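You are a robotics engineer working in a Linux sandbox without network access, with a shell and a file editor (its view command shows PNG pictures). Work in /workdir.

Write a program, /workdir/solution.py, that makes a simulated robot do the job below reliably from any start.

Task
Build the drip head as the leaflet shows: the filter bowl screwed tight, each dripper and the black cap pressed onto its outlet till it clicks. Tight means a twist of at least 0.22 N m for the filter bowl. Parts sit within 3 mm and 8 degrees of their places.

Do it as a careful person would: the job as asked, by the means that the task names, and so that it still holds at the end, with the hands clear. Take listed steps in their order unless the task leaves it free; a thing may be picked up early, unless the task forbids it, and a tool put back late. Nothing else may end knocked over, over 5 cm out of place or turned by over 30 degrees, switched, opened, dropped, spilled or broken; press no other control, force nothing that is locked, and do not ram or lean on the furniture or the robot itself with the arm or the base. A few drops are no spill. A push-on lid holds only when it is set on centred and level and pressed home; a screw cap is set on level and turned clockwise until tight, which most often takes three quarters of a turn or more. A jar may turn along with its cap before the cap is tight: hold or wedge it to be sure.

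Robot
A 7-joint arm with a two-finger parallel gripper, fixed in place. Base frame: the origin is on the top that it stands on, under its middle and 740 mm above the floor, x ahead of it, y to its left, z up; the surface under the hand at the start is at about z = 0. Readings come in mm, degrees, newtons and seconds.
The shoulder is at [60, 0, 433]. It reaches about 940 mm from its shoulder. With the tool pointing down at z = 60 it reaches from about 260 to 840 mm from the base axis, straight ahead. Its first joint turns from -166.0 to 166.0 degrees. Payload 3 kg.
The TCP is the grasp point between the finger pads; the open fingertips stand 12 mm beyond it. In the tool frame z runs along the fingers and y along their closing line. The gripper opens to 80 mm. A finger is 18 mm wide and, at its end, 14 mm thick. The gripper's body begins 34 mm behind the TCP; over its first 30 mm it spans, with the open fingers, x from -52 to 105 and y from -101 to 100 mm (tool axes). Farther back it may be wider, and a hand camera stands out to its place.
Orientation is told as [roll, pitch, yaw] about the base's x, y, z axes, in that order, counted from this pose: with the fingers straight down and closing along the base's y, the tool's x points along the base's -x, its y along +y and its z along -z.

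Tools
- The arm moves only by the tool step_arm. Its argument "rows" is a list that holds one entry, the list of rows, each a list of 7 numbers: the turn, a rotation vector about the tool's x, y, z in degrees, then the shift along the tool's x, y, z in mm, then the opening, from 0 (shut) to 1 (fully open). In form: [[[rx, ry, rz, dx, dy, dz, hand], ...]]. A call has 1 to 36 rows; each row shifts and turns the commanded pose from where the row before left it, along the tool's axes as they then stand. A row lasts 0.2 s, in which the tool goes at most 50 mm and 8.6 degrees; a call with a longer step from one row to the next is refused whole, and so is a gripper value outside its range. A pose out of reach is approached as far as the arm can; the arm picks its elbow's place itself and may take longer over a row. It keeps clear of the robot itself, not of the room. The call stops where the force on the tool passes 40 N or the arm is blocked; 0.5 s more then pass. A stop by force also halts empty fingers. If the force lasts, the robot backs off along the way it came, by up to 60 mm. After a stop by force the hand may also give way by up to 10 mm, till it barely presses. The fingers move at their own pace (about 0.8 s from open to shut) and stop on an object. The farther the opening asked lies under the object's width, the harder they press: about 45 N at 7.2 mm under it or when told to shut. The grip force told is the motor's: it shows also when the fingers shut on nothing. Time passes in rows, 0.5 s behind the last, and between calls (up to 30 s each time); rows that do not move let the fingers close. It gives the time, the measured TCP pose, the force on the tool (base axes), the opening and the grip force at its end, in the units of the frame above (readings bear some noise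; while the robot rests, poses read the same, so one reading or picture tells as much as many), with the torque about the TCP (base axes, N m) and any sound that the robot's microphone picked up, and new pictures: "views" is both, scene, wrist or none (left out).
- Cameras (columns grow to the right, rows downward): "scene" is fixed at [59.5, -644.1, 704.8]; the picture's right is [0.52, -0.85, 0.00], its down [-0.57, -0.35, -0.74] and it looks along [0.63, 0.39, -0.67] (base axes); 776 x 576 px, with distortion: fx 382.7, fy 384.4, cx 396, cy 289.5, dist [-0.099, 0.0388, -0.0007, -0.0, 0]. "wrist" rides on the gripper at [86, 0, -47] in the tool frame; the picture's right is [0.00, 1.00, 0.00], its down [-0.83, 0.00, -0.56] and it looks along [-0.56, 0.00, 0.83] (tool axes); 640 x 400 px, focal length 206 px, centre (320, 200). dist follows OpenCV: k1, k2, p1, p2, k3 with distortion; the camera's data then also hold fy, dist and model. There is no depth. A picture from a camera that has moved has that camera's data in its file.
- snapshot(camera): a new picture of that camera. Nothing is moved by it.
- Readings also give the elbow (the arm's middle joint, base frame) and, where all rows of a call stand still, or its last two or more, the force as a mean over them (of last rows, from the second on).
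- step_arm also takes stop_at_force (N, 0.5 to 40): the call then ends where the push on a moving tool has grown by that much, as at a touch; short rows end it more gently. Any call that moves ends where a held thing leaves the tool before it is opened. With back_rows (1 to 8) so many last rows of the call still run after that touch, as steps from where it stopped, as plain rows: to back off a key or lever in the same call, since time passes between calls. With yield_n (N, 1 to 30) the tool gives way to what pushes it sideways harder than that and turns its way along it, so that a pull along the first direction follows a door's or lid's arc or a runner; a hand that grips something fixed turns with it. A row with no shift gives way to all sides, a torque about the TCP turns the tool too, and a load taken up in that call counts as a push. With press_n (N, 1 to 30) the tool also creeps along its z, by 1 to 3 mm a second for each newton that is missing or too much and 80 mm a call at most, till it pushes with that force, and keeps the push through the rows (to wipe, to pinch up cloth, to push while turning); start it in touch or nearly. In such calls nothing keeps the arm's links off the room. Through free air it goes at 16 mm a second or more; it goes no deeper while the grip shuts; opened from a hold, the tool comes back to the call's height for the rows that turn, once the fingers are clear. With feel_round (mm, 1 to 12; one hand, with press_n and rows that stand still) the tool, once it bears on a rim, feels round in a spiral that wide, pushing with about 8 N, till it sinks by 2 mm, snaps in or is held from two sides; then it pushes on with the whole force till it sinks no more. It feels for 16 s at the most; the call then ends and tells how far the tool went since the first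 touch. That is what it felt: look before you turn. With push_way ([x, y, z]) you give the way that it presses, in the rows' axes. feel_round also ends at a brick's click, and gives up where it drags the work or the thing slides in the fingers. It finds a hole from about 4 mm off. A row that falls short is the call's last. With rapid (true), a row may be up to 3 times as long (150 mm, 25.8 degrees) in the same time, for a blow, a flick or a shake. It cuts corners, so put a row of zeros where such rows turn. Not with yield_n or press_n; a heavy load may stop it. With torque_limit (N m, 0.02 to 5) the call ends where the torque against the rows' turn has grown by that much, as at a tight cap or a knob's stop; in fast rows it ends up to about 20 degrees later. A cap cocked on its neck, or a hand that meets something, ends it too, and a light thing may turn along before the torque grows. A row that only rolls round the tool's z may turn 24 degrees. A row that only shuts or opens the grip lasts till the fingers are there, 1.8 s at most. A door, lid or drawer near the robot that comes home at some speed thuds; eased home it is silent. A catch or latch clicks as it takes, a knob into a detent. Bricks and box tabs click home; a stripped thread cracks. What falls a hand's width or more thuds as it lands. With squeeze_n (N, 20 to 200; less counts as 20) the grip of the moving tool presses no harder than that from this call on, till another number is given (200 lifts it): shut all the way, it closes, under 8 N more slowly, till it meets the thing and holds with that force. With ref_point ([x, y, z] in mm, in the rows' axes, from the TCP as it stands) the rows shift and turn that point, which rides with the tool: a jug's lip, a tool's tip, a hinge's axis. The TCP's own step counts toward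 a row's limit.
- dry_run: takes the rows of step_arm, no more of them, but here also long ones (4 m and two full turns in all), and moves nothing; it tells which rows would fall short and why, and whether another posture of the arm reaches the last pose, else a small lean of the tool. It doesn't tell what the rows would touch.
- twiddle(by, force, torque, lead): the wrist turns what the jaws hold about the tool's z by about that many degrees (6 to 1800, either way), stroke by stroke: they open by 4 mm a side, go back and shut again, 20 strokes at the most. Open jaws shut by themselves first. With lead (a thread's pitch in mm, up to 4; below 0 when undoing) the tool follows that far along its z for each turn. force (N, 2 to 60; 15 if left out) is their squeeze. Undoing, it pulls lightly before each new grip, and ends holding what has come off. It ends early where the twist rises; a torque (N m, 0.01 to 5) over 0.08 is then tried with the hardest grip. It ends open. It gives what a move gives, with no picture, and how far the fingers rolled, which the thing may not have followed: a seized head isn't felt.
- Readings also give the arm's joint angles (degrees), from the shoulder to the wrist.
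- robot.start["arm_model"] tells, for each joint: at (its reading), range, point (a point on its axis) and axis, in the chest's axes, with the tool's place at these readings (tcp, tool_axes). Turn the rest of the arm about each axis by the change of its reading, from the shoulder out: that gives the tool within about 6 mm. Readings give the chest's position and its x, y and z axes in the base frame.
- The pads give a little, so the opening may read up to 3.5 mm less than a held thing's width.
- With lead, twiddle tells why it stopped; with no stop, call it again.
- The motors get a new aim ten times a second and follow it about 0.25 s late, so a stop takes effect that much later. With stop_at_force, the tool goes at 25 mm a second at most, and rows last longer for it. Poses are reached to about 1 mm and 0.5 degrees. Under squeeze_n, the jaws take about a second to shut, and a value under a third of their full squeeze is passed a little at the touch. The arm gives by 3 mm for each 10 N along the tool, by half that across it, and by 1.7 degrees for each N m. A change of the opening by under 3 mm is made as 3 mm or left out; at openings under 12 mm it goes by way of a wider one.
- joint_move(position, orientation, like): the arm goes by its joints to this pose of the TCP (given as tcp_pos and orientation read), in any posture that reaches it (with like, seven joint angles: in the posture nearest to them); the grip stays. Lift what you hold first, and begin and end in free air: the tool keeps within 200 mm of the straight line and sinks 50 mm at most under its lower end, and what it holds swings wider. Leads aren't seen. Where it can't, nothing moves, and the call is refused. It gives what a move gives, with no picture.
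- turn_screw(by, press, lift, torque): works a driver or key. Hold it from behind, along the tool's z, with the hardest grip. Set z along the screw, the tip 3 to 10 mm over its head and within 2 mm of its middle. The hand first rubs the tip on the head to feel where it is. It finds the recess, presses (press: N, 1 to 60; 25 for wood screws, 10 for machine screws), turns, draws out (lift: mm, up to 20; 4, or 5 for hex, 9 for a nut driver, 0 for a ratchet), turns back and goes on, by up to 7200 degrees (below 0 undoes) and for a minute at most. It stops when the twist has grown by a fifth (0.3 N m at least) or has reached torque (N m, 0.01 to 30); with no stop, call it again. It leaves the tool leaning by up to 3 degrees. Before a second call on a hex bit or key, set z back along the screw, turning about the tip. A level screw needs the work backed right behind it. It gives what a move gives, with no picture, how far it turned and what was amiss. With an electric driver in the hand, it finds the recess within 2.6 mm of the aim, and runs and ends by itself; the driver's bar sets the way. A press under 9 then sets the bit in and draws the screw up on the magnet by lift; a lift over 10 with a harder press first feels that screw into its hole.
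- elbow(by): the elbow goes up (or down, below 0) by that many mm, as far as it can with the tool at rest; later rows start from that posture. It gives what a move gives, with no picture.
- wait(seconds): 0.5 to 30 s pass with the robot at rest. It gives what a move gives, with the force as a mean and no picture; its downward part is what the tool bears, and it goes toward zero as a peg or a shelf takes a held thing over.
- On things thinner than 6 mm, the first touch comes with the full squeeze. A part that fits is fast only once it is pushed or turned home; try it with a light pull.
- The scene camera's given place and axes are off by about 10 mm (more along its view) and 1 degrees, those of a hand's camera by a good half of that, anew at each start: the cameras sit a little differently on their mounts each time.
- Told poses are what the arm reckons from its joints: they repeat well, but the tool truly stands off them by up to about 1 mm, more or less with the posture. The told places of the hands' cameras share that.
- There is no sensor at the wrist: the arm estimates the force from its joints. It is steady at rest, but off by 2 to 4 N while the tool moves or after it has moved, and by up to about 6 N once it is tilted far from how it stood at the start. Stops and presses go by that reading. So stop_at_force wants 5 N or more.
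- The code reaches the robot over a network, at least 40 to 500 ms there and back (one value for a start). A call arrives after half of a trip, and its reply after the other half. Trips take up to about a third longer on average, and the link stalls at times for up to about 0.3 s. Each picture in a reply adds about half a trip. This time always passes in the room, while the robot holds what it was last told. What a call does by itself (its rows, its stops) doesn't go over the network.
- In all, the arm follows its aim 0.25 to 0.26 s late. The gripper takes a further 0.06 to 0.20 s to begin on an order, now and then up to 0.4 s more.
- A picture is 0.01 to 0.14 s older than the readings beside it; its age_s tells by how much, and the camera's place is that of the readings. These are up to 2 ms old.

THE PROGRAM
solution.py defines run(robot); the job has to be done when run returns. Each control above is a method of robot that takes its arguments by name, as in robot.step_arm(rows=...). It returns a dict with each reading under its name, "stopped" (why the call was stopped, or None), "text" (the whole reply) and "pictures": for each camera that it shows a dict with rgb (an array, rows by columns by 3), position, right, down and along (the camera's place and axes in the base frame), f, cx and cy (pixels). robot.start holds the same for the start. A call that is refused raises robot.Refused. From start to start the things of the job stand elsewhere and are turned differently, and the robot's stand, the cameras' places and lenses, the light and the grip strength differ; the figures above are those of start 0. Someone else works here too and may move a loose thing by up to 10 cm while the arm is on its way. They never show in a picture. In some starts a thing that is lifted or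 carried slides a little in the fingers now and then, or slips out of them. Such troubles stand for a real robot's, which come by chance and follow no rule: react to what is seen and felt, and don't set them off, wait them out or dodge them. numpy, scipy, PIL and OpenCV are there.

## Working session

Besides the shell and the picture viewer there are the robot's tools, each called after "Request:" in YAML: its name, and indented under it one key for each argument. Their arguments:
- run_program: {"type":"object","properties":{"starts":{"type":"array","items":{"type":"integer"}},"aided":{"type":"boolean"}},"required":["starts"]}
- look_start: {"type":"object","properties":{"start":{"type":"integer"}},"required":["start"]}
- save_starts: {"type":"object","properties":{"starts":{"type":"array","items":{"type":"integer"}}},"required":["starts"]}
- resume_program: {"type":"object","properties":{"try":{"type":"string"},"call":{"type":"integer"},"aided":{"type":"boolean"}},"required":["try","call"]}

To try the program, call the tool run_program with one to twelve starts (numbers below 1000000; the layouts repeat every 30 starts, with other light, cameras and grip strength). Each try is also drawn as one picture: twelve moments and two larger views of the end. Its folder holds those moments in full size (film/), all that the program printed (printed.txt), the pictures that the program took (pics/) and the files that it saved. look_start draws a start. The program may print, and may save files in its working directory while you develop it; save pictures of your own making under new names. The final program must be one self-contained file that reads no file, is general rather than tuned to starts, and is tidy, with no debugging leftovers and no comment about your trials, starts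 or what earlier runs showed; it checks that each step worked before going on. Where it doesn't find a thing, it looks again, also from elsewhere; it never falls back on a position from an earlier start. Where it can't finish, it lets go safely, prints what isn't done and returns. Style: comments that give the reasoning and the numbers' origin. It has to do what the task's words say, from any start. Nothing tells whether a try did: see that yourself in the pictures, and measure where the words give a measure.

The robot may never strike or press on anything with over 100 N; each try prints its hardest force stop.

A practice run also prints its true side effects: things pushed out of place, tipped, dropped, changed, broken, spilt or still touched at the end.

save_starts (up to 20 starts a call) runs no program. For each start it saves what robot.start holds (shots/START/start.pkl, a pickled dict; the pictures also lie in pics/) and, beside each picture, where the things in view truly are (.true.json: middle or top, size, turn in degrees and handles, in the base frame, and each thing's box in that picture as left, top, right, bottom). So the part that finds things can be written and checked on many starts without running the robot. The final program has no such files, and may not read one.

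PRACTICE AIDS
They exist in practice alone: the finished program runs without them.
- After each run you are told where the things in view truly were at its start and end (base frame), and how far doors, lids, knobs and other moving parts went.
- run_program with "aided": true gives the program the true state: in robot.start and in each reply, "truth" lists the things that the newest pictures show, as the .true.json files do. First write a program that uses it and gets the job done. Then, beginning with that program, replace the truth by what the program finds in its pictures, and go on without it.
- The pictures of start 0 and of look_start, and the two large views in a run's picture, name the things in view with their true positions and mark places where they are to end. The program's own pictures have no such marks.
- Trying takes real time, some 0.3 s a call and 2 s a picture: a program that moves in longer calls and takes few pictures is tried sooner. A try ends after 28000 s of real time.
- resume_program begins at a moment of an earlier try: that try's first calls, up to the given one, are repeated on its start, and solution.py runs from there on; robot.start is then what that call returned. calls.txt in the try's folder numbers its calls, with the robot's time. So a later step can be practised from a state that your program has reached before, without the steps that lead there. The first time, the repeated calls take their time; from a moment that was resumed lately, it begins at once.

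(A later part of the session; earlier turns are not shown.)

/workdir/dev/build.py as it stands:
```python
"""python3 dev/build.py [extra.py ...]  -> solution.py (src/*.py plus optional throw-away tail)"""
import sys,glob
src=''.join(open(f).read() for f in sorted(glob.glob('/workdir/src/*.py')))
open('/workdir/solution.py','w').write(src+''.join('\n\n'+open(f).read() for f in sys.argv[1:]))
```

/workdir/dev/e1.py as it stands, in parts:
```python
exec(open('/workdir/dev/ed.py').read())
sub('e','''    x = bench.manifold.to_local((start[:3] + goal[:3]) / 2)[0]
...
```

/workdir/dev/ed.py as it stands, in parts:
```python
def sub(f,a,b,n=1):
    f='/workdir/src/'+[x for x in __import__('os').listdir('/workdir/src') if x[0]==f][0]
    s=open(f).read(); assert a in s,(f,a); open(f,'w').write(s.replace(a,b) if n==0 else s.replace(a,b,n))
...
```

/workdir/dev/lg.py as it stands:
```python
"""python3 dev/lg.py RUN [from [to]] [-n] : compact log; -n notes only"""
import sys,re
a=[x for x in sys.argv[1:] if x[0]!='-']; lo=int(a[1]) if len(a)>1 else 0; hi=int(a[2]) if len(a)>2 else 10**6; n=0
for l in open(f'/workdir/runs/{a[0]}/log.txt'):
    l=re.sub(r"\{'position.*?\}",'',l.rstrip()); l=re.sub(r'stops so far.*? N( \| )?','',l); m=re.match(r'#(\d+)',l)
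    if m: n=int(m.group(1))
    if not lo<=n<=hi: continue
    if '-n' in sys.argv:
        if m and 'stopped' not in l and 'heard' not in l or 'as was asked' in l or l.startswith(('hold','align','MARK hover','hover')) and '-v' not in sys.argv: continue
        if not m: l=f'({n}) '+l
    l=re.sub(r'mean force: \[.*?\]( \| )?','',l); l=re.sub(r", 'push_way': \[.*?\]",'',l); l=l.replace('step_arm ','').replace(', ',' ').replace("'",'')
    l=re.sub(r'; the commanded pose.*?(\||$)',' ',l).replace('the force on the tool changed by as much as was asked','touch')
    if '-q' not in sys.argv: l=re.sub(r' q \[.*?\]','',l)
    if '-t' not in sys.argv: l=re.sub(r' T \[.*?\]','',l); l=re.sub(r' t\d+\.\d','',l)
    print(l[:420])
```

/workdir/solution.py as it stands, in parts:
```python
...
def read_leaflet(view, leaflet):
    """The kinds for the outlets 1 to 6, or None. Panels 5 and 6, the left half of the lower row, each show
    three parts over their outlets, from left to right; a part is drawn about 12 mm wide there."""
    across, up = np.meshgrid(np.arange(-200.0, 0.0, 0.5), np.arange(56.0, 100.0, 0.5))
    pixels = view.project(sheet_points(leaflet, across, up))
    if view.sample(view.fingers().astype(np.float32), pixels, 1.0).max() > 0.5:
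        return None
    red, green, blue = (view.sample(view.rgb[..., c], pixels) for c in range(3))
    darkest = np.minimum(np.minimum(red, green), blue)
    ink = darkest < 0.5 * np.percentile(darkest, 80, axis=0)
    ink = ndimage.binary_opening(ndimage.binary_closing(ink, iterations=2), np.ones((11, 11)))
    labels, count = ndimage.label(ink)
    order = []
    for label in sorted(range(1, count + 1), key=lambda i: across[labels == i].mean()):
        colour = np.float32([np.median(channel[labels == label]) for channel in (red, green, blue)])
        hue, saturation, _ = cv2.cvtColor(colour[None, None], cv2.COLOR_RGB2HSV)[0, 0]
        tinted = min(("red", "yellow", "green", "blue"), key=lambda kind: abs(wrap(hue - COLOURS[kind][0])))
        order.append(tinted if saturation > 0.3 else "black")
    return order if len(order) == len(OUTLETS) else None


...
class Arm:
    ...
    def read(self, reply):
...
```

```bash
cd /workdir && tail -n +291 src/g_job.py
```

```text
        self.note("hold", self.held.foot.round(1), self.held.axis.round(3), "->", in_tool(part, self.arm.pose).foot.round(1), in_tool(part, self.arm.pose).axis.round(3), round(share, 2))
        self.held = in_tool(part, self.arm.pose)
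        return view

    def refit_manifold(self, view, part):
        """Fits the manifold in this view, past `part` and all the others."""
        rims = [rim for other in (part, *self.bench.loose, *self.bench.fitted) for rim in other.rims()]
        self.frame, _ = fit_manifold([view], self.bench.manifold, (3, 2), False, view.paint(rims, 2))

    def align(self, seat, yaw):
        """Brings the held part's foot to `seat`, a point in the manifold's frame. Part and manifold are fitted
        in the same picture, so the errors of camera and arm cancel."""
        self.travel(self.pose_for(self.bench.manifold.to_base([*seat[:2], DECK]), yaw), seat[2] - DECK + 8)
        for _ in range(5):
            view = self.look_at_hold()
            self.refit_manifold(view, in_base(self.held, self.arm.pose))
            change = pose_change(self.arm.pose, self.pose_for(self.frame.to_base(seat), self.arm.pose[3]))
            self.note("align", (self.frame.origin - self.bench.manifold.origin).round(1), change.round(1))
            self.arm.move(self.arm.aim + change)
            if np.linalg.norm(change) < 2:
                self.robot.mark(self, "hover_%s_%d" % (self.held.kind, seat[0]))
                return
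        raise Trouble("the part does not stay put in the grip")

    def foot_height(self):
        return in_base(self.held, self.arm.pose).foot[2]

    def slip_on(self, top, yaw):
        """Slips the held part's bore over a peg whose `top` is given in the manifold's frame."""
        for _ in range(3):
            self.align(top + UP * 4, yaw)
            self.arm.feel(self.arm.over(DECK - 2 - self.foot_height()), 6.0, 1.2)
            self.note("touch", round(self.foot_height(), 1))
            if self.foot_height() > top[2] - 5:
                self.arm.seek_hole()
            self.check_grip()
            if self.foot_height() < top[2] - 5:
                return
            self.arm.lift(12)
        if self.held.kind == "black":       # its ends look alike, so after a fall it may be upside down
            self.held = self.held.flipped()
        raise Trouble(f"the {self.held.kind} part does not go onto its place")

    def set_on(self, kind, seat, yaw):
        """Sets the held part loosely on its seat. All but the outlets' parts are let go there."""
        if kind == "gasket":    # the fingers cannot follow it down the neck from inside
            self.align([0, 0, NECK_TOP + 3], yaw)
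            self.arm.feel(self.arm.over(-6), 5.0, 1.0)
            self.release(0)
            for _ in range(3):  # rubber that clings to a finger is rubbed off by working the jaws
                if round_the_neck(self.view(), self.frame) > 0.6:
                    break
                self.arm.grip(loose_opening(kind, 3))
                self.arm.grip(loose_opening(kind))
            self.arm.lift(26)
        elif kind == "screen":
            self.slip_on(UP * PEG_TOP, yaw)
            self.release(0)
        elif kind == "bowl":    # it is let go only once the thread has taken it
            first, sweep = stroke_range(self.bench, seat)
            self.align([0, 0, DECK + SHAPES["screen"][0][2] + 6], first)
            self.arm.feel(self.arm.over(NECK_TOP + 6 - self.foot_height()), 10.0, 5.0)
            self.arm.feel(self.arm.over(-12), 6.0, 1.5)
            self.note("bowl foot", round(self.foot_height(), 1))
            self.check_grip()
            if self.foot_height() > NECK_TOP + 4:
                raise Trouble("the bowl does not go onto the neck")
            self.arm.screw(sweep, 10.0, 0.3)
            self.release(0)
        else:
            self.arm.snaps = 0
            self.slip_on(seat + UP * (BARB_TOP - DECK), yaw)

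    def gasket_seen(self, view):
        """Whether the gasket is round the neck: then some 0.8 of its silhouette agrees, otherwise under 0.4."""
        self.refit_manifold(view, Part("gasket", self.frame.to_base(UP * DECK), UP))
        self.note("on neck", round(round_the_neck(view, self.frame), 2))
        return round_the_neck(view, self.frame) > 0.5

    def sits_on(self, kind, seat, pose):
        """Whether a part that was let go or lost over its seat is on it. The gasket is looked for. For the others
        the jaws feel at `pose`; one that a light pull lifts is taken off, to be set on properly."""
        place = self.frame.to_base(seat)
        if kind == "gasket":
            return self.gasket_seen(self.look_at(place + UP * 20, 120.0, []))
        for margin in (20, 30, 30):     # a touch may settle one that is cocked
            self.arm.grip(loose_opening(kind, margin))
            self.travel(pose, 45)
            if not self.arm.feel(raised(pose, 2), 10.0, 4.0):
                break
        self.arm.grip(0.0, squeeze_n=20.0)
        there, held = self.holds(kind), in_tool(Part(kind, place, UP), self.arm.pose)
        if there and not self.arm.feel(self.arm.over(20), 10.0, 2.0):
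            self.held = held
            raise Trouble(f"the {kind} part lay loose on its place")
        self.arm.grip(loose_opening(kind, 20))
        self.arm.lift(0 if there else 45)
        return there

    def stands_proud(self, kind, seat):
        """Presses on the top of the part under the hand; tells how much higher that is than when it is home."""
        home = seat[2] + SHAPES[kind][-1][2] + lowest_tcp(self.arm.aim[4]) - lowest_tcp(0.0) + FINGERTIP
        self.arm.move(self.arm.over(home + 20 - self.arm.pose[2]))
        self.arm.grip(width(kind) / 3)
        self.arm.push(home, 10.0)
        proud = self.arm.pose[2] - home
        self.note("proud", round(proud, 1))
        self.arm.lift(20)
        return proud

    def press_gasket(self):
        """The ring fits snugly: the open fingers press it down the neck, at other places if it hangs.
        The last millimetre or two may be left to the bowl."""
        opening, lowest, yaw = 2 * NECK_R + 4, DECK + 4 + FINGERTIP, self.arm.pose[3]
        poses = poses_at(self.frame.to_base([0, 0, lowest]), yaw + all_yaws(), (0,))
        costs = penalty(np.maximum(self.bench.room(poses, opening), [PLENTY, 0, 0, 0]))
        there = self.gasket_seen(self.view())
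        for turn, force, allowed in ((0, 25, 1.0), (0, 32, 1.0), (90, 32, 1.5), (45, 32, 2.0), (135, 32, 2.0)):
            if not there:
                raise Trouble("the gasket is not round the neck")
            askew = abs(wrap(2 * (poses[:, 3] - yaw - turn))) / 2
            pose = poses[np.argmin(costs + askew + effort(self.arm.pose, poses) / 20)]
            pose[:3] = self.frame.to_base([0, 0, lowest])
            self.arm.grip(opening)
            self.travel(pose, 16)
            self.arm.push(lowest, force)
            proud = self.arm.pose[2] - lowest
            self.arm.grip(opening + 5)      # or the pads catch on the neck on their way up
            self.arm.lift(26)
            self.note("gasket proud", round(proud, 1), round(self.lens.level, 1))
            there = self.gasket_seen(self.view())
            if there and proud < allowed:
                return
        raise Trouble("the gasket does not lie flat round the neck")

    def stroke(self, start, angle, step, torque):
        """Takes the bowl at `start`, turns it and lets go; tells whether the twist ended the stroke. The open hand
        takes a run-up, or the joints' friction would change sides within the stroke and pass for a twist."""
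        self.arm.run(self.arm.rows(start + [0, 0, 0, 5 * np.sign(angle), 0], 40.0))
        self.arm.move(start)
        for squeeze in (20.0, 35.0):    # softly first: a tight bowl does not yield to the pad that comes first
            self.arm.grip(0.0, squeeze_n=squeeze)
        if not self.holds("bowl"):
            self.arm.grip(loose_opening("bowl"))
            raise Trouble("the bowl is not on the neck")
        stopped = self.arm.screw(angle, step, torque)
        self.note("stroke", round(wrap(start[3] - self.arm.pose[3])), stopped, self.arm.reply["ft_torque"][2])
        self.arm.grip(loose_opening("bowl", 12))
        return stopped

    def tighten_bowl(self, seat):
        """Screwing it down takes three turns. A stroke may end on the arm's own friction, so the bowl is tight
        only when two slow ones in a row stall: 0.42 N m is the 0.22 asked and the reading's error.
        A bowl that jams is backed off again."""
        first, sweep = stroke_range(self.bench, seat)
        start = np.array([*self.frame.to_base(seat + UP * (grip_height("bowl") + 4)), first, 0])
        turned, snug, stalls = sweep, False, 0
        while stalls < 2:
            if turned > 5 * 360:    # the thread has not taken it
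                raise Trouble("the bowl does not get tight")
            if snug:
                snug = self.stroke(start, 24.0, 0.8, 0.42) and wrap(first - self.arm.pose[3]) < 10
                stalls = stalls + 1 if snug else 0
            else:
                snug = self.stroke(start, sweep, 10.0, 0.3) or turned > 3 * 360
            turned += wrap(first - self.arm.pose[3])
        if self.stands_proud("bowl", seat) > 2.5:
            self.arm.grip(loose_opening("bowl", 12))
            for _ in range(int(turned / sweep) + 1):
                self.stroke(start - [0, 0, 0, sweep, 0], -sweep, 10.0, 1.5)
            raise Trouble("the bowl jams before it is down")

    def click_home(self, kind, seat):
        if not self.held:
            self.arm.grip(0.0, squeeze_n=45.0)
            self.held = in_tool(Part(kind, self.frame.to_base(seat), UP), self.arm.pose)
        for force in (25.0, 31.0, 37.0):    # a click takes up to 25 N, and the reading may be 4 N off
            self.arm.push(self.arm.pose[2] - self.foot_height() + DECK - 3, force)
            self.note("outlet foot", round(self.foot_height(), 1), self.arm.snaps)
            if self.arm.snaps:
                self.release(40)
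                return
        raise Trouble(f"the {kind} part did not click")

    def make_fast(self, kind, seat):
        if kind == "gasket":
            self.press_gasket()
        elif kind == "bowl":
            self.tighten_bowl(seat)
        elif kind != "screen":
            self.click_home(kind, seat)
        elif abs(self.stands_proud(kind, seat)) > 2.5:
            raise Trouble("the screen does not stand on its peg")

    def make_room(self, part):
        """For a part that cannot be taken: trims the boxes round clutter, and moves a loose neighbour if that helps."""
        self.bench.trim = min(self.bench.trim + 6, 18.0)
        emptier = copy.copy(self.bench)
        for other in sorted(self.bench.loose, key=lambda other: np.linalg.norm(other.middle - part.middle))[1:5]:
            move = plan_shift(self.bench, self.arm.pose, other, (part.middle, 130.0))
            if move.grasp is not None:
                emptier.loose = [rest for rest in emptier.loose if rest is not other]
                if plan_shift(emptier, self.arm.pose, part).grasp is not None:
                    self.note("PLAN", fmt(other), ps(move.grasp), move.gap, ps(move.put), round(move.cost), "clear")
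                    self.pick(other, move)
                    self.put(move.put)
                    return

    def fetch(self, kind, place):
        """Gets a part upright into the grip, by way of the bench where it has to; gives the pose that mounts it."""
        shifts = 0
        for _ in range(10):
            part = self.locate(kind)
            if self.take_stock():
                part = self.locate(kind)
            move = plan_move(self.bench, self.arm.pose, part, place, shifts)
            if move.grasp is None:
                self.note("NO WAY", fmt(part))
                self.make_room(part)
                continue
            self.note("PLAN", fmt(part), ps(move.grasp), move.gap, ps(move.put), round(move.cost), move.purpose)
            self.pick(part, move)
            self.bench.trim = 0.0
            if move.purpose == "mount":
                return move.put
            shifts += move.purpose == "shift"
            self.put(move.put, 18.0 * part.askew)
        raise Trouble(f"no way to take the {kind} part upright")

    def fit(self, kind, seat):
        """Fits a part at its seat, a point in the manifold's frame; gives up when the same trouble keeps coming."""
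        place, pose, troubles = self.bench.manifold.to_base(seat), None, []
        while len(troubles) < 12 and all(troubles.count(trouble) < 5 for trouble in troubles):
            try:
                lost_there = pose is not None and np.linalg.norm((self.bench.last_seen[kind] - place)[:2]) < 25
                if not (lost_there and self.sits_on(kind, seat, pose)):
                    pose = self.fetch(kind, place)
                    self.set_on(kind, seat, pose[3])
                self.make_fast(kind, seat)
                self.bench.fitted.append(Part(kind, place, UP))
                del self.bench.last_seen[kind]
                return
            except Trouble as trouble:
                self.note("TROUBLE", trouble)
                print("T:", str(trouble)[:48]) if "dropped" not in str(trouble) and str(trouble) not in troubles else 0
                troubles.append(str(trouble))
                self.recover()
        raise Trouble(troubles[-1])

    def build(self):
        self.survey()
        self.note(*[fmt(p) for p in self.bench.loose])
        steps = [("gasket", (0, 0, DECK)), ("screen", (0, 0, DECK)), ("bowl", (0, 0, DECK + 4))]
        for kind, seat in steps + [(kind, (x, 0, DECK)) for kind, x in zip(self.order, OUTLETS)]:
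            self.robot.mark(self, "step%d" % len(self.bench.fitted))
            self.fit(kind, np.array(seat, float))

    def missing(self):
        fitted = [part.kind for part in self.bench.fitted] if self.bench else []
        return [kind for kind, count in KIT.items() if fitted.count(kind) < count]

    def note(self, *words):
        self.robot.say(*words)
```

```bash
cd /workdir && cat dev/ed.py && cat dev/final.py && cat dev/full.py && python3 - <<'E'
exec(open('/workdir/dev/ed.py').read())
sub('b','''        order.append(tinted if saturation > 0.3 else "black")''','''        order.append(tinted if saturation > 0.16 else "black")     # black ink shows under 0.1, colours over 0.2''')
E
python3 dev/final.py && python3 dev/lint.py; awk 'length>120' solution.py; tail -30 solution.py
```

```text
def sub(f,a,b,n=1):
    f='/workdir/src/'+[x for x in __import__('os').listdir('/workdir/src') if x[0]==f][0]
    s=open(f).read(); assert a in s,(f,a); open(f,'w').write(s.replace(a,b) if n==0 else s.replace(a,b,n))
def between(f,a,b,new):
    f='/workdir/src/'+[x for x in __import__('os').listdir('/workdir/src') if x[0]==f][0]
    s=open(f).read(); i=s.index(a); j=s.index(b,i+1) if b else len(s); open(f,'w').write(s[:i]+new+s[j:])
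"""writes the clean solution.py"""
import glob,re
s=''.join(open(f).read() for f in sorted(glob.glob('/workdir/src/*.py')))
s=s[:s.index('\n    def note(self')]
s=''.join(l for l in s.splitlines(True) if not re.match(r'\s*(self\.note\(|self\.robot\.(mark|say)\(|print\("T:)',l)).replace('Refused as refusal:','Refused:')
s=s.replace('part, share = refine(view, in_base(self.held','part, _ = refine(view, in_base(self.held')
open('/workdir/solution.py','w').write(s+open('/workdir/dev/run_final.py').read()); compile(open('/workdir/solution.py').read(),'s','exec')
def run(robot):
    spy=Spy(robot); job=Job(spy)
    try:
        try: job.build(); print('DONE')
        except Trouble as t: print('FAIL',t)
        if job.bench: spy.mark(job,'end')
        job.withdraw()
    except Exception: print(traceback.format_exc()[-500:])
    print('calls',spy.n,'clock',spy.last['clock'],'cpu',round(time.process_time()-spy.t0))
    spy.save()
unused top []
unused attrs set()
long lines []
['        print("The drip head is built.")', '        print(f"Stopped: {trouble}. Not fitted: {\', \'.join(job.missing())}.")']
                    self.set_on(kind, seat, pose[3])
                self.make_fast(kind, seat)
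                self.bench.fitted.append(Part(kind, place, UP))
                del self.bench.last_seen[kind]
                return
            except Trouble as trouble:
                troubles.append(str(trouble))
                self.recover()
        raise Trouble(troubles[-1])

    def build(self):
        self.survey()
        steps = [("gasket", (0, 0, DECK)), ("screen", (0, 0, DECK)), ("bowl", (0, 0, DECK + 4))]
        for kind, seat in steps + [(kind, (x, 0, DECK)) for kind, x in zip(self.order, OUTLETS)]:
            self.fit(kind, np.array(seat, float))

    def missing(self):
        fitted = [part.kind for part in self.bench.fitted] if self.bench else []
        return [kind for kind, count in KIT.items() if fitted.count(kind) < count]


def run(robot):
    job = Job(robot)
    try:
        job.build()
        print("The drip head is built.")
    except (Trouble, robot.Refused) as trouble:
        print(f"Stopped: {trouble}. Not fitted: {', '.join(job.missing())}.")
    finally:
        job.withdraw()
```

```bash
cd /workdir && python3 dev/build.py dev/dbg.py dev/full.py && cp -r src dev/src_060
```

```text
(no output)
```

Request:
run_program:
  starts: [135,142,143,144,145,146,147,148,149,150,151,152]

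```text
start 135: the program ran to its end; ended at 813 s after 512 calls; force stops 0; side effects: none; picture: runs/060_start135/film.png
truly, at the start (base frame, mm): filter screen middle [718.0, 295.0, 31.0], turned 79.0 degrees; rubber gasket middle [735.0, 10.0, 12.0], turned 93.0 degrees; filter bowl middle [639.0, -33.0, 27.0], turned -179.0 degrees; blue dripper middle [732.0, 425.0, 10.0], turned 10.0 degrees; red dripper middle [683.0, 389.0, 10.0], turned 14.0 degrees; blanking cap middle [759.0, 221.0, 10.0], turned 153.0 degrees; yellow dripper middle [674.0, 257.0, 10.0], turned -98.0 degrees; red dripper middle [617.0, 227.0, 10.0], turned 7.0 degrees; green dripper middle [599.0, 463.0, 10.0], turned 34.0 degrees; leaflet middle [395.0, 169.0, 133.0], turned 93.0 degrees; leaflet middle [298.0, 767.0, 133.0], turned 93.0 degrees; ignition lead boot middle [116.0, 271.0, 7.0], turned 93.0 degrees; long axle sleeve middle [633.0, 565.0, 19.0], turned 93.0 degrees; ignition lead boot middle [119.0, 211.0, 7.0], turned 93.0 degrees; short collar middle [630.0, 630.0, 6.0], turned 93.0 degrees
truly, at the end (base frame, mm): rubber gasket middle [538.0, 145.0, 38.0], turned 96.0 degrees; filter bowl middle [537.0, 144.0, 75.0], turned -87.0 degrees; blue dripper middle [533.0, 219.0, 51.0], turned -56.0 degrees; red dripper middle [524.0, 371.0, 51.0], turned -19.0 degrees; blanking cap middle [528.0, 295.0, 46.0], turned 155.0 degrees; yellow dripper middle [526.0, 333.0, 51.0], turned -59.0 degrees; red dripper middle [531.0, 257.0, 51.0], turned 33.0 degrees; green dripper middle [522.0, 409.0, 51.0], turned 69.0 degrees; long axle sleeve middle [633.0, 565.0, 19.0], turned 93.0 degrees; leaflet middle [395.0, 169.0, 133.0], turned 93.0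 degrees; nylon sheave middle [707.0, 585.0, 8.0], turned 93.0 degrees; short collar middle [626.0, 685.0, 6.0], turned 93.0 degrees; nylon sheave middle [702.0, 674.0, 8.0], turned 93.0 degrees; leaflet middle [298.0, 767.0, 133.0], turned 93.0 degrees; cap nut middle [702.0, 770.0, 11.0], turned 93.0 degrees
DONE
calls 512 clock 813.0 cpu 35

start 142: the program ran to its end; ended at 838 s after 539 calls; force stops 0; side effects: none; picture: runs/060_start142/film.png
truly, at the start (base frame, mm): filter screen middle [678.0, 203.0, 31.0], turned 174.0 degrees; rubber gasket middle [713.0, -18.0, 12.0], turned 90.0 degrees; filter bowl middle [618.0, 40.0, 27.0], turned 57.0 degrees; blue dripper middle [692.0, 98.0, 10.0], turned 48.0 degrees; red dripper middle [553.0, -67.0, 10.0], turned -100.0 degrees; blanking cap middle [616.0, 285.0, 10.0], turned 54.0 degrees; yellow dripper middle [672.0, 455.0, 10.0], turned 8.0 degrees; red dripper middle [693.0, 328.0, 10.0], turned -128.0 degrees; green dripper middle [753.0, 366.0, 10.0], turned -99.0 degrees; leaflet middle [318.0, 761.0, 133.0], turned 90.0 degrees; ignition lead boot middle [108.0, 766.0, 7.0], turned 90.0 degrees; long axle sleeve middle [642.0, 542.0, 19.0], turned 90.0 degrees; short collar middle [642.0, 607.0, 6.0], turned 90.0 degrees; short collar middle [642.0, 662.0, 6.0], turned 90.0 degrees
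truly, at the end (base frame, mm): filter bowl middle [522.0, 127.0, 75.0], turned -94.0 degrees; blue dripper middle [522.0, 202.0, 51.0], turned 60.0 degrees; red dripper middle [522.0, 354.0, 51.0], turned -100.0 degrees; blanking cap middle [522.0, 278.0, 46.0], turned 25.0 degrees; yellow dripper middle [522.0, 316.0, 51.0], turned -20.0 degrees; green dripper middle [522.0, 392.0, 51.0], turned -109.0 degrees; long axle sleeve middle [642.0, 542.0, 19.0], turned 90.0 degrees; short collar middle [642.0, 607.0, 6.0], turned 90.0 degrees; nylon sheave middle [717.0, 557.0, 8.0], turned 90.0 degrees; leaflet middle [328.0, 157.0, 133.0], turned 75.0 degrees; short collar middle [642.0, 662.0, 6.0], turned 90.0 degrees; nylon sheave middle [717.0, 647.0, 8.0], turned 90.0 degrees; leaflet middle [318.0, 761.0, 133.0], turned 90.0 degrees; cap nut middle [721.0, 742.0, 11.0], turned 90.0 degrees; cap nut middle [661.0, 772.0, 11.0], turned 90.0 degrees
T: a move ended early: the held thing left the tool
T: a move ended early: the held thing left the tool
DONE
calls 539 clock 837.9 cpu 39

start 143: the program ran to its end; ended at 1021 s after 529 calls; force stops 0; side effects: none; picture: runs/060_start143/film.png
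truly, at the start (base frame, mm): filter screen middle [702.0, -21.0, 31.0], turned -136.0 degrees; rubber gasket middle [775.0, -1.0, 12.0], turned 92.0 degrees; filter bowl middle [772.0, 360.0, 27.0], turned -11.0 degrees; blue dripper middle [735.0, 241.0, 10.0], turned 177.0 degrees; red dripper middle [563.0, -11.0, 10.0], turned 112.0 degrees; blanking cap middle [672.0, 304.0, 10.0], turned 19.0 degrees; yellow dripper middle [671.0, 116.0, 10.0], turned -157.0 degrees; red dripper middle [665.0, 343.0, 10.0], turned 6.0 degrees; green dripper middle [810.0, 132.0, 10.0], turned 16.0 degrees; leaflet middle [392.0, 225.0, 133.0], turned 95.0 degrees; leaflet middle [347.0, 761.0, 133.0], turned 92.0 degrees; long axle sleeve middle [680.0, 555.0, 19.0], turned 92.0 degrees
truly, at the end (base frame, mm): red dripper middle [569.0, 362.0, 51.0], turned -135.0 degrees; blanking cap middle [572.0, 286.0, 46.0], turned 39.0 degrees; yellow dripper middle [570.0, 324.0, 51.0], turned -54.0 degrees; green dripper middle [567.0, 400.0, 51.0], turned -21.0 degrees; long axle sleeve middle [680.0, 555.0, 19.0], turned 92.0 degrees; leaflet middle [392.0, 225.0, 133.0], turned 95.0 degrees; short collar middle [677.0, 620.0, 6.0], turned 92.0 degrees; nylon sheave middle [754.0, 573.0, 8.0], turned 92.0 degrees; short collar middle [675.0, 675.0, 6.0], turned 92.0 degrees; nylon sheave middle [751.0, 663.0, 8.0], turned 92.0 degrees; leaflet middle [347.0, 761.0, 133.0], turned 92.0 degrees; cap nut middle [751.0, 758.0, 11.0], turned 92.0 degrees; cap nut middle [690.0, 786.0, 11.0], turned 92.0 degrees
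T: something is in the way of the red part
DONE
calls 529 clock 1020.8 cpu 38

start 144: the program ran to its end; ended at 875 s after 557 calls; force stops 1, the hardest at 40 N; side effects: none; picture: runs/060_start144/film.png
truly, at the start (base frame, mm): filter screen middle [640.0, 334.0, 31.0], turned -59.0 degrees; rubber gasket middle [757.0, 43.0, 12.0], turned 97.0 degrees; filter bowl middle [729.0, 119.0, 27.0], turned -42.0 degrees; blue dripper middle [743.0, 369.0, 10.0], turned 113.0 degrees; red dripper middle [675.0, 421.0, 10.0], turned 79.0 degrees; blanking cap middle [648.0, 275.0, 10.0], turned 115.0 degrees; yellow dripper middle [542.0, 516.0, 10.0], turned 20.0 degrees; red dripper middle [594.0, 419.0, 10.0], turned -144.0 degrees; green dripper middle [678.0, 545.0, 10.0], turned 160.0 degrees; leaflet middle [277.0, 773.0, 133.0], turned 97.0 degrees; leaflet middle [393.0, 260.0, 133.0], turned 101.0 degrees; long axle sleeve middle [623.0, 592.0, 19.0], turned 97.0 degrees; short collar middle [616.0, 656.0, 6.0], turned 97.0 degrees; short collar middle [610.0, 711.0, 6.0], turned 97.0 degrees; nylon sheave middle [696.0, 615.0, 8.0], turned 97.0 degrees
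truly, at the end (base frame, mm): red dripper middle [526.0, 391.0, 51.0], turned -177.0 degrees; blanking cap middle [534.0, 316.0, 46.0], turned 123.0 degrees; yellow dripper middle [530.0, 354.0, 51.0], turned 83.0 degrees; red dripper middle [539.0, 278.0, 51.0], turned -49.0 degrees; green dripper middle [521.0, 429.0, 51.0], turned 159.0 degrees; leaflet middle [393.0, 260.0, 133.0], turned 101.0 degrees; long axle sleeve middle [623.0, 592.0, 19.0], turned 97.0 degrees; short collar middle [616.0, 656.0, 6.0], turned 97.0 degrees; nylon sheave middle [696.0, 615.0, 8.0], turned 97.0 degrees; short collar middle [610.0, 711.0, 6.0], turned 97.0 degrees; nylon sheave middle [686.0, 705.0, 8.0], turned 97.0 degrees; leaflet middle [277.0, 773.0, 133.0], turned 97.0 degrees; cap nut middle [680.0, 800.0, 11.0], turned 97.0 degrees; cap nut middle [617.0, 823.0, 11.0], turned 97.0 degrees
T: a move ended early: the held thing left the tool
T: a move ended early: the held thing left the tool
DONE
calls 557 clock 874.6 cpu 38

start 145: the program ran to its end; ended at 954 s after 637 calls; force stops 0; side effects: none; picture: runs/060_start145/film.png
truly, at the start (base frame, mm): filter screen middle [177.0, 569.0, 31.0], turned -110.0 degrees; rubber gasket middle [590.0, 527.0, 12.0], turned 139.0 degrees; filter bowl middle [515.0, 427.0, 27.0], turned 123.0 degrees; blue dripper middle [246.0, 665.0, 10.0], turned 126.0 degrees; red dripper middle [396.0, 754.0, 10.0], turned -151.0 degrees; blanking cap middle [350.0, 619.0, 10.0], turned -50.0 degrees; yellow dripper middle [519.0, 558.0, 10.0], turned -99.0 degrees; red dripper middle [48.0, 754.0, 10.0], turned -141.0 degrees; green dripper middle [253.0, 767.0, 10.0], turned -108.0 degrees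; leaflet middle [191.0, 353.0, 133.0], turned 139.0 degrees; ignition lead boot middle [17.0, 224.0, 7.0], turned 139.0 degrees
truly, at the end (base frame, mm): filter bowl middle [356.0, 475.0, 75.0], turned -14.0 degrees; blue dripper middle [300.0, 525.0, 51.0], turned -94.0 degrees; red dripper middle [271.0, 550.0, 51.0], turned -71.0 degrees; blanking cap middle [243.0, 575.0, 46.0], turned -64.0 degrees; yellow dripper middle [214.0, 600.0, 51.0], turned -5.0 degrees; red dripper middle [185.0, 625.0, 51.0], turned -3.0 degrees; green dripper middle [157.0, 650.0, 51.0], turned 128.0 degrees; long axle sleeve middle [123.0, 839.0, 19.0], turned 139.0 degrees; short collar middle [74.0, 882.0, 6.0], turned 139.0 degrees; nylon sheave middle [161.0, 905.0, 8.0], turned 139.0 degrees; leaflet middle [191.0, 353.0, 133.0], turned 139.0 degrees; short collar middle [32.0, 918.0, 6.0], turned 139.0 degrees; nylon sheave middle [93.0, 964.0, 8.0], turned 139.0 degrees; leaflet middle [-256.0, 740.0, 133.0], turned 139.0 degrees; cap nut middle [25.0, 1031.0, 11.0], turned 139.0 degrees; cap nut middle [-37.0, 1005.0, 11.0], turned 139.0 degrees
T: the black part has moved
T: a move ended early: the held thing left the tool
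DONE
calls 637 clock 954.0 cpu 46

start 146: the program ran to its end; ended at 855 s after 566 calls; force stops 0; side effects: none; picture: runs/060_start146/film.png
truly, at the start (base frame, mm): filter screen middle [714.0, -95.0, 31.0], turned -123.0 degrees; rubber gasket middle [800.0, -61.0, 12.0], turned 96.0 degrees; filter bowl middle [644.0, 327.0, 27.0], turned -34.0 degrees; blue dripper middle [665.0, 213.0, 10.0], turned 109.0 degrees; red dripper middle [743.0, -157.0, 10.0], turned 143.0 degrees; blanking cap middle [745.0, 294.0, 10.0], turned 14.0 degrees; yellow dripper middle [697.0, 426.0, 10.0], turned 77.0 degrees; red dripper middle [730.0, 354.0, 10.0], turned -162.0 degrees; green dripper middle [791.0, 413.0, 10.0], turned 40.0 degrees; leaflet middle [391.0, 58.0, 133.0], turned 82.0 degrees
truly, at the end (base frame, mm): rubber gasket middle [594.0, 62.0, 38.0], turned 103.0 degrees; filter bowl middle [595.0, 62.0, 75.0], turned -74.0 degrees; blue dripper middle [586.0, 136.0, 51.0], turned 82.0 degrees; red dripper middle [569.0, 287.0, 51.0], turned -139.0 degrees; blanking cap middle [578.0, 212.0, 46.0], turned 21.0 degrees; yellow dripper middle [574.0, 250.0, 51.0], turned 71.0 degrees; red dripper middle [582.0, 174.0, 51.0], turned 96.0 degrees; green dripper middle [565.0, 325.0, 51.0], turned 15.0 degrees; long axle sleeve middle [668.0, 488.0, 19.0], turned 96.0 degrees; short collar middle [661.0, 552.0, 6.0], turned 96.0 degrees; nylon sheave middle [741.0, 511.0, 8.0], turned 96.0 degrees; leaflet middle [391.0, 58.0, 133.0], turned 82.0 degrees; short collar middle [654.0, 607.0, 6.0], turned 96.0 degrees; nylon sheave middle [731.0, 600.0, 8.0], turned 96.0 degrees; leaflet middle [322.0, 670.0, 133.0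], turned 96.0 degrees
T: the yellow part has moved
DONE
calls 566 clock 855.2 cpu 41

start 147: the program ran to its end; ended at 953 s after 585 calls; force stops 0; side effects: none; picture: runs/060_start147/film.png
truly, at the start (base frame, mm): filter screen middle [749.0, 94.0, 31.0], turned -169.0 degrees; rubber gasket middle [790.0, -10.0, 12.0], turned 90.0 degrees; filter bowl middle [748.0, 305.0, 27.0], turned 84.0 degrees; blue dripper middle [704.0, 148.0, 10.0], turned 82.0 degrees; red dripper middle [757.0, 153.0, 10.0], turned -34.0 degrees; blanking cap middle [667.0, -7.0, 10.0], turned -97.0 degrees; yellow dripper middle [704.0, 378.0, 10.0], turned -169.0 degrees; red dripper middle [810.0, 228.0, 10.0], turned -87.0 degrees; green dripper middle [825.0, 93.0, 10.0], turned 112.0 degrees; leaflet middle [394.0, 770.0, 133.0], turned 90.0 degrees; long axle sleeve middle [719.0, 552.0, 19.0], turned 90.0 degrees; short collar middle [718.0, 617.0, 6.0], turned 90.0 degrees; ignition lead boot middle [187.0, 284.0, 7.0], turned 90.0 degrees; short collar middle [718.0, 672.0, 6.0], turned 90.0 degrees; leaflet middle [394.0, 149.0, 133.0], turned 83.0 degrees
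truly, at the end (base frame, mm): rubber gasket middle [602.0, 137.0, 38.0], turned 91.0 degrees; filter bowl middle [601.0, 136.0, 75.0], turned -57.0 degrees; blue dripper middle [601.0, 211.0, 51.0], turned -59.0 degrees; red dripper middle [600.0, 363.0, 51.0], turned 33.0 degrees; blanking cap middle [600.0, 287.0, 46.0], turned -96.0 degrees; yellow dripper middle [600.0, 325.0, 51.0], turned -57.0 degrees; red dripper middle [600.0, 249.0, 51.0], turned -80.0 degrees; green dripper middle [599.0, 401.0, 51.0], turned 29.0 degrees; long axle sleeve middle [719.0, 552.0, 19.0], turned 90.0 degrees; short collar middle [718.0, 617.0, 6.0], turned 90.0 degrees; nylon sheave middle [794.0, 568.0, 8.0], turned 90.0 degrees; leaflet middle [394.0, 149.0, 133.0], turned 83.0 degrees; nylon sheave middle [793.0, 658.0, 8.0], turned 90.0 degrees; leaflet middle [394.0, 770.0, 133.0], turned 90.0 degrees
DONE
calls 585 clock 952.8 cpu 45

start 148: the program ran to its end; ended at 854 s after 562 calls; force stops 0; side effects: none; picture: runs/060_start148/film.png
truly, at the start (base frame, mm): filter screen middle [608.0, -242.0, 31.0], turned 168.0 degrees; rubber gasket middle [730.0, -203.0, 12.0], turned 85.0 degrees; filter bowl middle [674.0, 113.0, 27.0], turned 124.0 degrees; blue dripper middle [664.0, 4.0, 10.0], turned -102.0 degrees; red dripper middle [628.0, -66.0, 10.0], turned 120.0 degrees; blanking cap middle [613.0, -135.0, 10.0], turned -51.0 degrees; yellow dripper middle [796.0, 295.0, 10.0], turned 122.0 degrees; red dripper middle [798.0, -66.0, 10.0], turned 154.0 degrees; green dripper middle [764.0, 91.0, 10.0], turned 59.0 degrees; leaflet middle [391.0, 30.0, 133.0], turned 96.0 degrees; long axle sleeve middle [706.0, 361.0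, 19.0], turned 85.0 degrees; leaflet middle [402.0, 607.0, 133.0], turned 85.0 degrees; short collar middle [711.0, 425.0, 6.0], turned 85.0 degrees; short collar middle [716.0, 480.0, 6.0], turned 85.0 degrees; nylon sheave middle [782.0, 369.0, 8.0], turned 85.0 degrees
truly, at the end (base frame, mm): filter bowl middle [552.0, -43.0, 75.0], turned -71.0 degrees; blue dripper middle [558.0, 32.0, 51.0], turned -52.0 degrees; red dripper middle [571.0, 183.0, 51.0], turned -120.0 degrees; blanking cap middle [565.0, 107.0, 46.0], turned -71.0 degrees; yellow dripper middle [568.0, 145.0, 51.0], turned 145.0 degrees; red dripper middle [562.0, 70.0, 51.0], turned 100.0 degrees; green dripper middle [574.0, 221.0, 51.0], turned 75.0 degrees; long axle sleeve middle [706.0, 361.0, 19.0], turned 85.0 degrees; leaflet middle [391.0, 30.0, 133.0], turned 96.0 degrees; short collar middle [711.0, 425.0, 6.0], turned 85.0 degrees; nylon sheave middle [782.0, 369.0, 8.0], turned 85.0 degrees; short collar middle [716.0, 480.0, 6.0], turned 85.0 degrees; nylon sheave middle [789.0, 459.0, 8.0], turned 85.0 degrees; leaflet middle [402.0, 607.0, 133.0], turned 85.0 degrees; cap nut middle [802.0, 553.0, 11.0], turned 85.0 degrees; cap nut middle [745.0, 588.0, 11.0], turned 85.0 degrees
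T: the red part has moved
DONE
calls 562 clock 854.1 cpu 52

start 149: the program ran to its end; ended at 933 s after 597 calls; force stops 0; side effects: none; picture: runs/060_start149/film.png
truly, at the start (base frame, mm): filter screen middle [533.0, 445.0, 31.0], turned 60.0 degrees; rubber gasket middle [602.0, 482.0, 12.0], turned 135.0 degrees; filter bowl middle [410.0, 711.0, 27.0], turned -128.0 degrees; blue dripper middle [258.0, 717.0, 10.0], turned -30.0 degrees; red dripper middle [490.0, 652.0, 10.0], turned 115.0 degrees; blanking cap middle [402.0, 491.0, 10.0], turned -57.0 degrees; yellow dripper middle [469.0, 475.0, 10.0], turned -150.0 degrees; red dripper middle [349.0, 603.0, 10.0], turned -7.0 degrees; green dripper middle [369.0, 550.0, 10.0], turned 134.0 degrees; leaflet middle [-228.0, 756.0, 133.0], turned 135.0 degrees; leaflet middle [216.0, 354.0, 133.0], turned 135.0 degrees; long axle sleeve middle [156.0, 829.0, 19.0], turned 135.0 degrees
truly, at the end (base frame, mm): rubber gasket middle [366.0, 451.0, 38.0], turned 139.0 degrees; filter bowl middle [365.0, 450.0, 75.0], turned 3.0 degrees; blue dripper middle [312.0, 503.0, 51.0], turned 111.0 degrees; red dripper middle [204.0, 611.0, 51.0], turned -19.0 degrees; blanking cap middle [258.0, 557.0, 46.0], turned -12.0 degrees; yellow dripper middle [231.0, 584.0, 51.0], turned -101.0 degrees; red dripper middle [285.0, 530.0, 51.0], turned -75.0 degrees; green dripper middle [177.0, 638.0, 51.0], turned 34.0 degrees; long axle sleeve middle [156.0, 829.0, 19.0], turned 135.0 degrees; leaflet middle [216.0, 354.0, 133.0], turned 135.0 degrees; short collar middle [111.0, 875.0, 6.0], turned 135.0 degrees; nylon sheave middle [199.0, 892.0, 8.0], turned 135.0 degrees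; short collar middle [72.0, 914.0, 6.0], turned 135.0 degrees; nylon sheave middle [135.0, 956.0, 8.0], turned 135.0 degrees; leaflet middle [-228.0, 756.0, 133.0], turned 135.0 degrees; cap nut middle [72.0, 1027.0, 11.0], turned 135.0 degrees
T: the bowl does not go onto the neck
T: a move ended early: the held thing left the tool
DONE
calls 597 clock 932.6 cpu 42

start 150: the program ran to its end; ended at 859 s after 525 calls; force stops 0; side effects: none; picture: runs/060_start150/film.png
truly, at the start (base frame, mm): filter screen middle [728.0, 28.0, 31.0], turned -7.0 degrees; rubber gasket middle [788.0, -72.0, 12.0], turned 91.0 degrees; filter bowl middle [752.0, 288.0, 27.0], turned 120.0 degrees; blue dripper middle [720.0, 133.0, 10.0], turned 67.0 degrees; red dripper middle [679.0, 197.0, 10.0], turned -121.0 degrees; blanking cap middle [799.0, 381.0, 10.0], turned 111.0 degrees; yellow dripper middle [711.0, 443.0, 10.0], turned 57.0 degrees; red dripper middle [771.0, 77.0, 10.0], turned 82.0 degrees; green dripper middle [824.0, -137.0, 10.0], turned -51.0 degrees; leaflet middle [384.0, 80.0, 133.0], turned 75.0 degrees; long axle sleeve middle [705.0, 487.0, 19.0], turned 91.0 degrees; ignition lead boot middle [178.0, 208.0, 7.0], turned 91.0 degrees; ignition lead boot middle [180.0, 148.0, 7.0], turned 91.0 degrees
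truly, at the end (base frame, mm): rubber gasket middle [596.0, 68.0, 38.0], turned 94.0 degrees; filter bowl middle [595.0, 69.0, 75.0], turned -75.0 degrees; red dripper middle [592.0, 182.0, 51.0], turned -58.0 degrees; blanking cap middle [591.0, 220.0, 46.0], turned -52.0 degrees; yellow dripper middle [590.0, 258.0, 51.0], turned -3.0 degrees; red dripper middle [589.0, 296.0, 51.0], turned -52.0 degrees; green dripper middle [588.0, 334.0, 51.0], turned -61.0 degrees; long axle sleeve middle [705.0, 487.0, 19.0], turned 91.0 degrees; short collar middle [703.0, 551.0, 6.0], turned 91.0 degrees; nylon sheave middle [779.0, 503.0, 8.0], turned 91.0 degrees; leaflet middle [384.0, 80.0, 133.0], turned 75.0 degrees; short collar middle [702.0, 606.0, 6.0], turned 91.0 degrees; nylon sheave middle [777.0, 593.0, 8.0], turned 91.0 degrees; leaflet middle [376.0, 698.0, 133.0], turned 91.0 degrees; cap nut middle [780.0, 688.0, 11.0], turned 91.0 degrees; cap nut middle [719.0, 717.0, 11.0], turned 91.0 degrees
DONE
calls 525 clock 859.0 cpu 37

start 151: the program ran to its end; ended at 924 s after 578 calls; force stops 0; side effects: none; picture: runs/060_start151/film.png
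truly, at the start (base frame, mm): filter screen middle [671.0, -36.0, 31.0], turned -95.0 degrees; rubber gasket middle [731.0, -1.0, 12.0], turned 95.0 degrees; filter bowl middle [548.0, 29.0, 27.0], turned 175.0 degrees; blue dripper middle [696.0, 348.0, 10.0], turned 151.0 degrees; red dripper middle [742.0, 109.0, 10.0], turned 161.0 degrees; blanking cap middle [641.0, 233.0, 10.0], turned -173.0 degrees; yellow dripper middle [732.0, 435.0, 10.0], turned -132.0 degrees; red dripper middle [646.0, 432.0, 10.0], turned -134.0 degrees; green dripper middle [625.0, 164.0, 10.0], turned 106.0 degrees; leaflet middle [354.0, 214.0, 133.0], turned 102.0 degrees; long axle sleeve middle [608.0, 550.0, 19.0], turned 95.0 degrees
truly, at the end (base frame, mm): rubber gasket middle [529.0, 125.0, 38.0], turned 86.0 degrees; filter bowl middle [528.0, 125.0, 75.0], turned 136.0 degrees; blue dripper middle [521.0, 200.0, 51.0], turned -53.0 degrees; red dripper middle [518.0, 238.0, 51.0], turned 50.0 degrees; blanking cap middle [514.0, 275.0, 46.0], turned 177.0 degrees; yellow dripper middle [510.0, 313.0, 51.0], turned -66.0 degrees; red dripper middle [507.0, 351.0, 51.0], turned 82.0 degrees; green dripper middle [503.0, 389.0, 51.0], turned 50.0 degrees; leaflet middle [354.0, 214.0, 133.0], turned 102.0 degrees; long axle sleeve middle [608.0, 550.0, 19.0], turned 95.0 degrees; short collar middle [602.0, 614.0, 6.0], turned 95.0 degrees; nylon sheave middle [681.0, 572.0, 8.0], turned 95.0 degrees; short collar middle [597.0, 669.0, 6.0], turned 95.0 degrees; nylon sheave middle [673.0, 661.0, 8.0], turned 95.0 degrees; leaflet middle [265.0, 738.0, 133.0], turned 95.0 degrees
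T: a move ended early: the held thing left the tool
T: the red part slipped out
DONE
calls 578 clock 924.4 cpu 46

start 152: the program ran to its end; ended at 1019 s after 565 calls; force stops 0; side effects: none; picture: runs/060_start152/film.png
truly, at the start (base frame, mm): filter screen middle [686.0, 80.0, 31.0], turned 118.0 degrees; rubber gasket middle [836.0, -84.0, 12.0], turned 94.0 degrees; filter bowl middle [685.0, -44.0, 27.0], turned -1.0 degrees; blue dripper middle [709.0, 319.0, 10.0], turned 10.0 degrees; red dripper middle [775.0, 147.0, 10.0], turned 131.0 degrees; blanking cap middle [836.0, 69.0, 10.0], turned 98.0 degrees; yellow dripper middle [827.0, 133.0, 10.0], turned 119.0 degrees; red dripper middle [765.0, 278.0, 10.0], turned 16.0 degrees; green dripper middle [826.0, -12.0, 10.0], turned -73.0 degrees; leaflet middle [426.0, 86.0, 133.0], turned 74.0 degrees
truly, at the end (base frame, mm): rubber gasket middle [637.0, 48.0, 38.0], turned 97.0 degrees; filter bowl middle [636.0, 48.0, 75.0], turned -60.0 degrees; blue dripper middle [631.0, 122.0, 51.0], turned -64.0 degrees; red dripper middle [629.0, 160.0, 51.0], turned -146.0 degrees; blanking cap middle [626.0, 198.0, 46.0], turned 132.0 degrees; yellow dripper middle [624.0, 236.0, 51.0], turned -68.0 degrees; red dripper middle [621.0, 274.0, 51.0], turned -54.0 degrees; green dripper middle [618.0, 312.0, 51.0], turned -112.0 degrees; long axle sleeve middle [728.0, 470.0, 19.0], turned 94.0 degrees; short collar middle [723.0, 535.0, 6.0], turned 94.0 degrees; nylon sheave middle [802.0, 490.0, 8.0], turned 94.0 degrees; leaflet middle [426.0, 86.0, 133.0], turned 74.0 degrees; nylon sheave middle [795.0, 580.0, 8.0], turned 94.0 degrees; leaflet middle [390.0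, 667.0, 133.0], turned 94.0 degrees
DONE
calls 565 clock 1018.4 cpu 42
```

```bash
cd /workdir && cat dev/odd.sh && bash dev/odd.sh 060
```

```text
for d in /workdir/runs/$1_start*; do r=$(basename $d); python3 /workdir/dev/lg.py $r -q | grep -E "^#" | grep -E "leant|passed its|blocked|thud|short|crack|left the" | sed "s/^/${r#*start} /" | cut -c1-250; done
142 #105 joint_move   [629.2 57.7 84.8] [0.2 39.8 57.2] F [0.5 0.0 -0.8] gap 0.0 25.2 q [16 53 -3 92 -26 69 -27] stopped: the held thing left the tool 
142 #335 joint_move   [671.2 182.2 64.5] [0.2 0.0 135.0] F [0.0 -0.8 0.3] gap 0.0 30.9 q [17 50 -1 101 1 28 -119] stopped: the held thing left the tool 
143 #287 4  [665.9 342.9 33.8] [-0.1 0.2 -174.1] F [1.4 -1.5 -1.9] gap 4.8 25.2 q [28 62 2 82 -3 35 -155] stopped in row 4: the held thing left the tool 
144 #63 32 {stop_at_force: 25} [551.1 165.0 64.7] [0.5 -0.2 -143.5] F [-1.3 -0.2 -0.9] gap 48.1 0.2 q [15 39 2 128 -9 13 -191] stopped in row 11: the force on the tool passed its limit at 40 N (the readings are from after the stop) 
144 #335 joint_move   [629.2 353.0 46.9] [0.1 0.5 58.1] F [-2.1 -0.4 -1.4] gap 0.0 23.5 q [31 57 1 91 -2 33 -25] stopped: the held thing left the tool 
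144 #508 joint_move   [691.7 306.8 43.5] [6.4 -16.8 143.9] F [-2.2 -0.1 -1.8] gap 0.0 24.6 q [18 71 9 61 2 62 -124] stopped: the held thing left the tool 
145 #553 joint_move   [284.3 736.3 38.4] [-0.5 6.4 -144.7] F [1.0 1.4 1.6] gap 0.0 21.1 q [58 79 27 57 -41 47 -124] stopped: the held thing left the tool 
149 #547 joint_move   [437.1 503.8 47.3] [29.8 8.7 79.3] F [1.0 -3.0 -2.0] gap 0.0 21.1 q [50 62 -2 78 25 66 -45] stopped: the held thing left the tool 
151 #121 joint_move   [629.5 11.7 64.3] [-0.1 -0.4 -19.7] F [-1.7 1.0 8.2] gap 9.2 3.3 q [2 43 -1 118 1 19 20] stopped: the held thing left the tool 
151 #484 7 {stop_at_force: 10.0} [638.5 310.6 35.5] [0.3 -34.3 -120.5] F [-0.3 0.5 -1.9] gap 0.0 24.0 q [26 79 15 48 -30 87 -197] stopped in row 4: the held thing left the tool 
```

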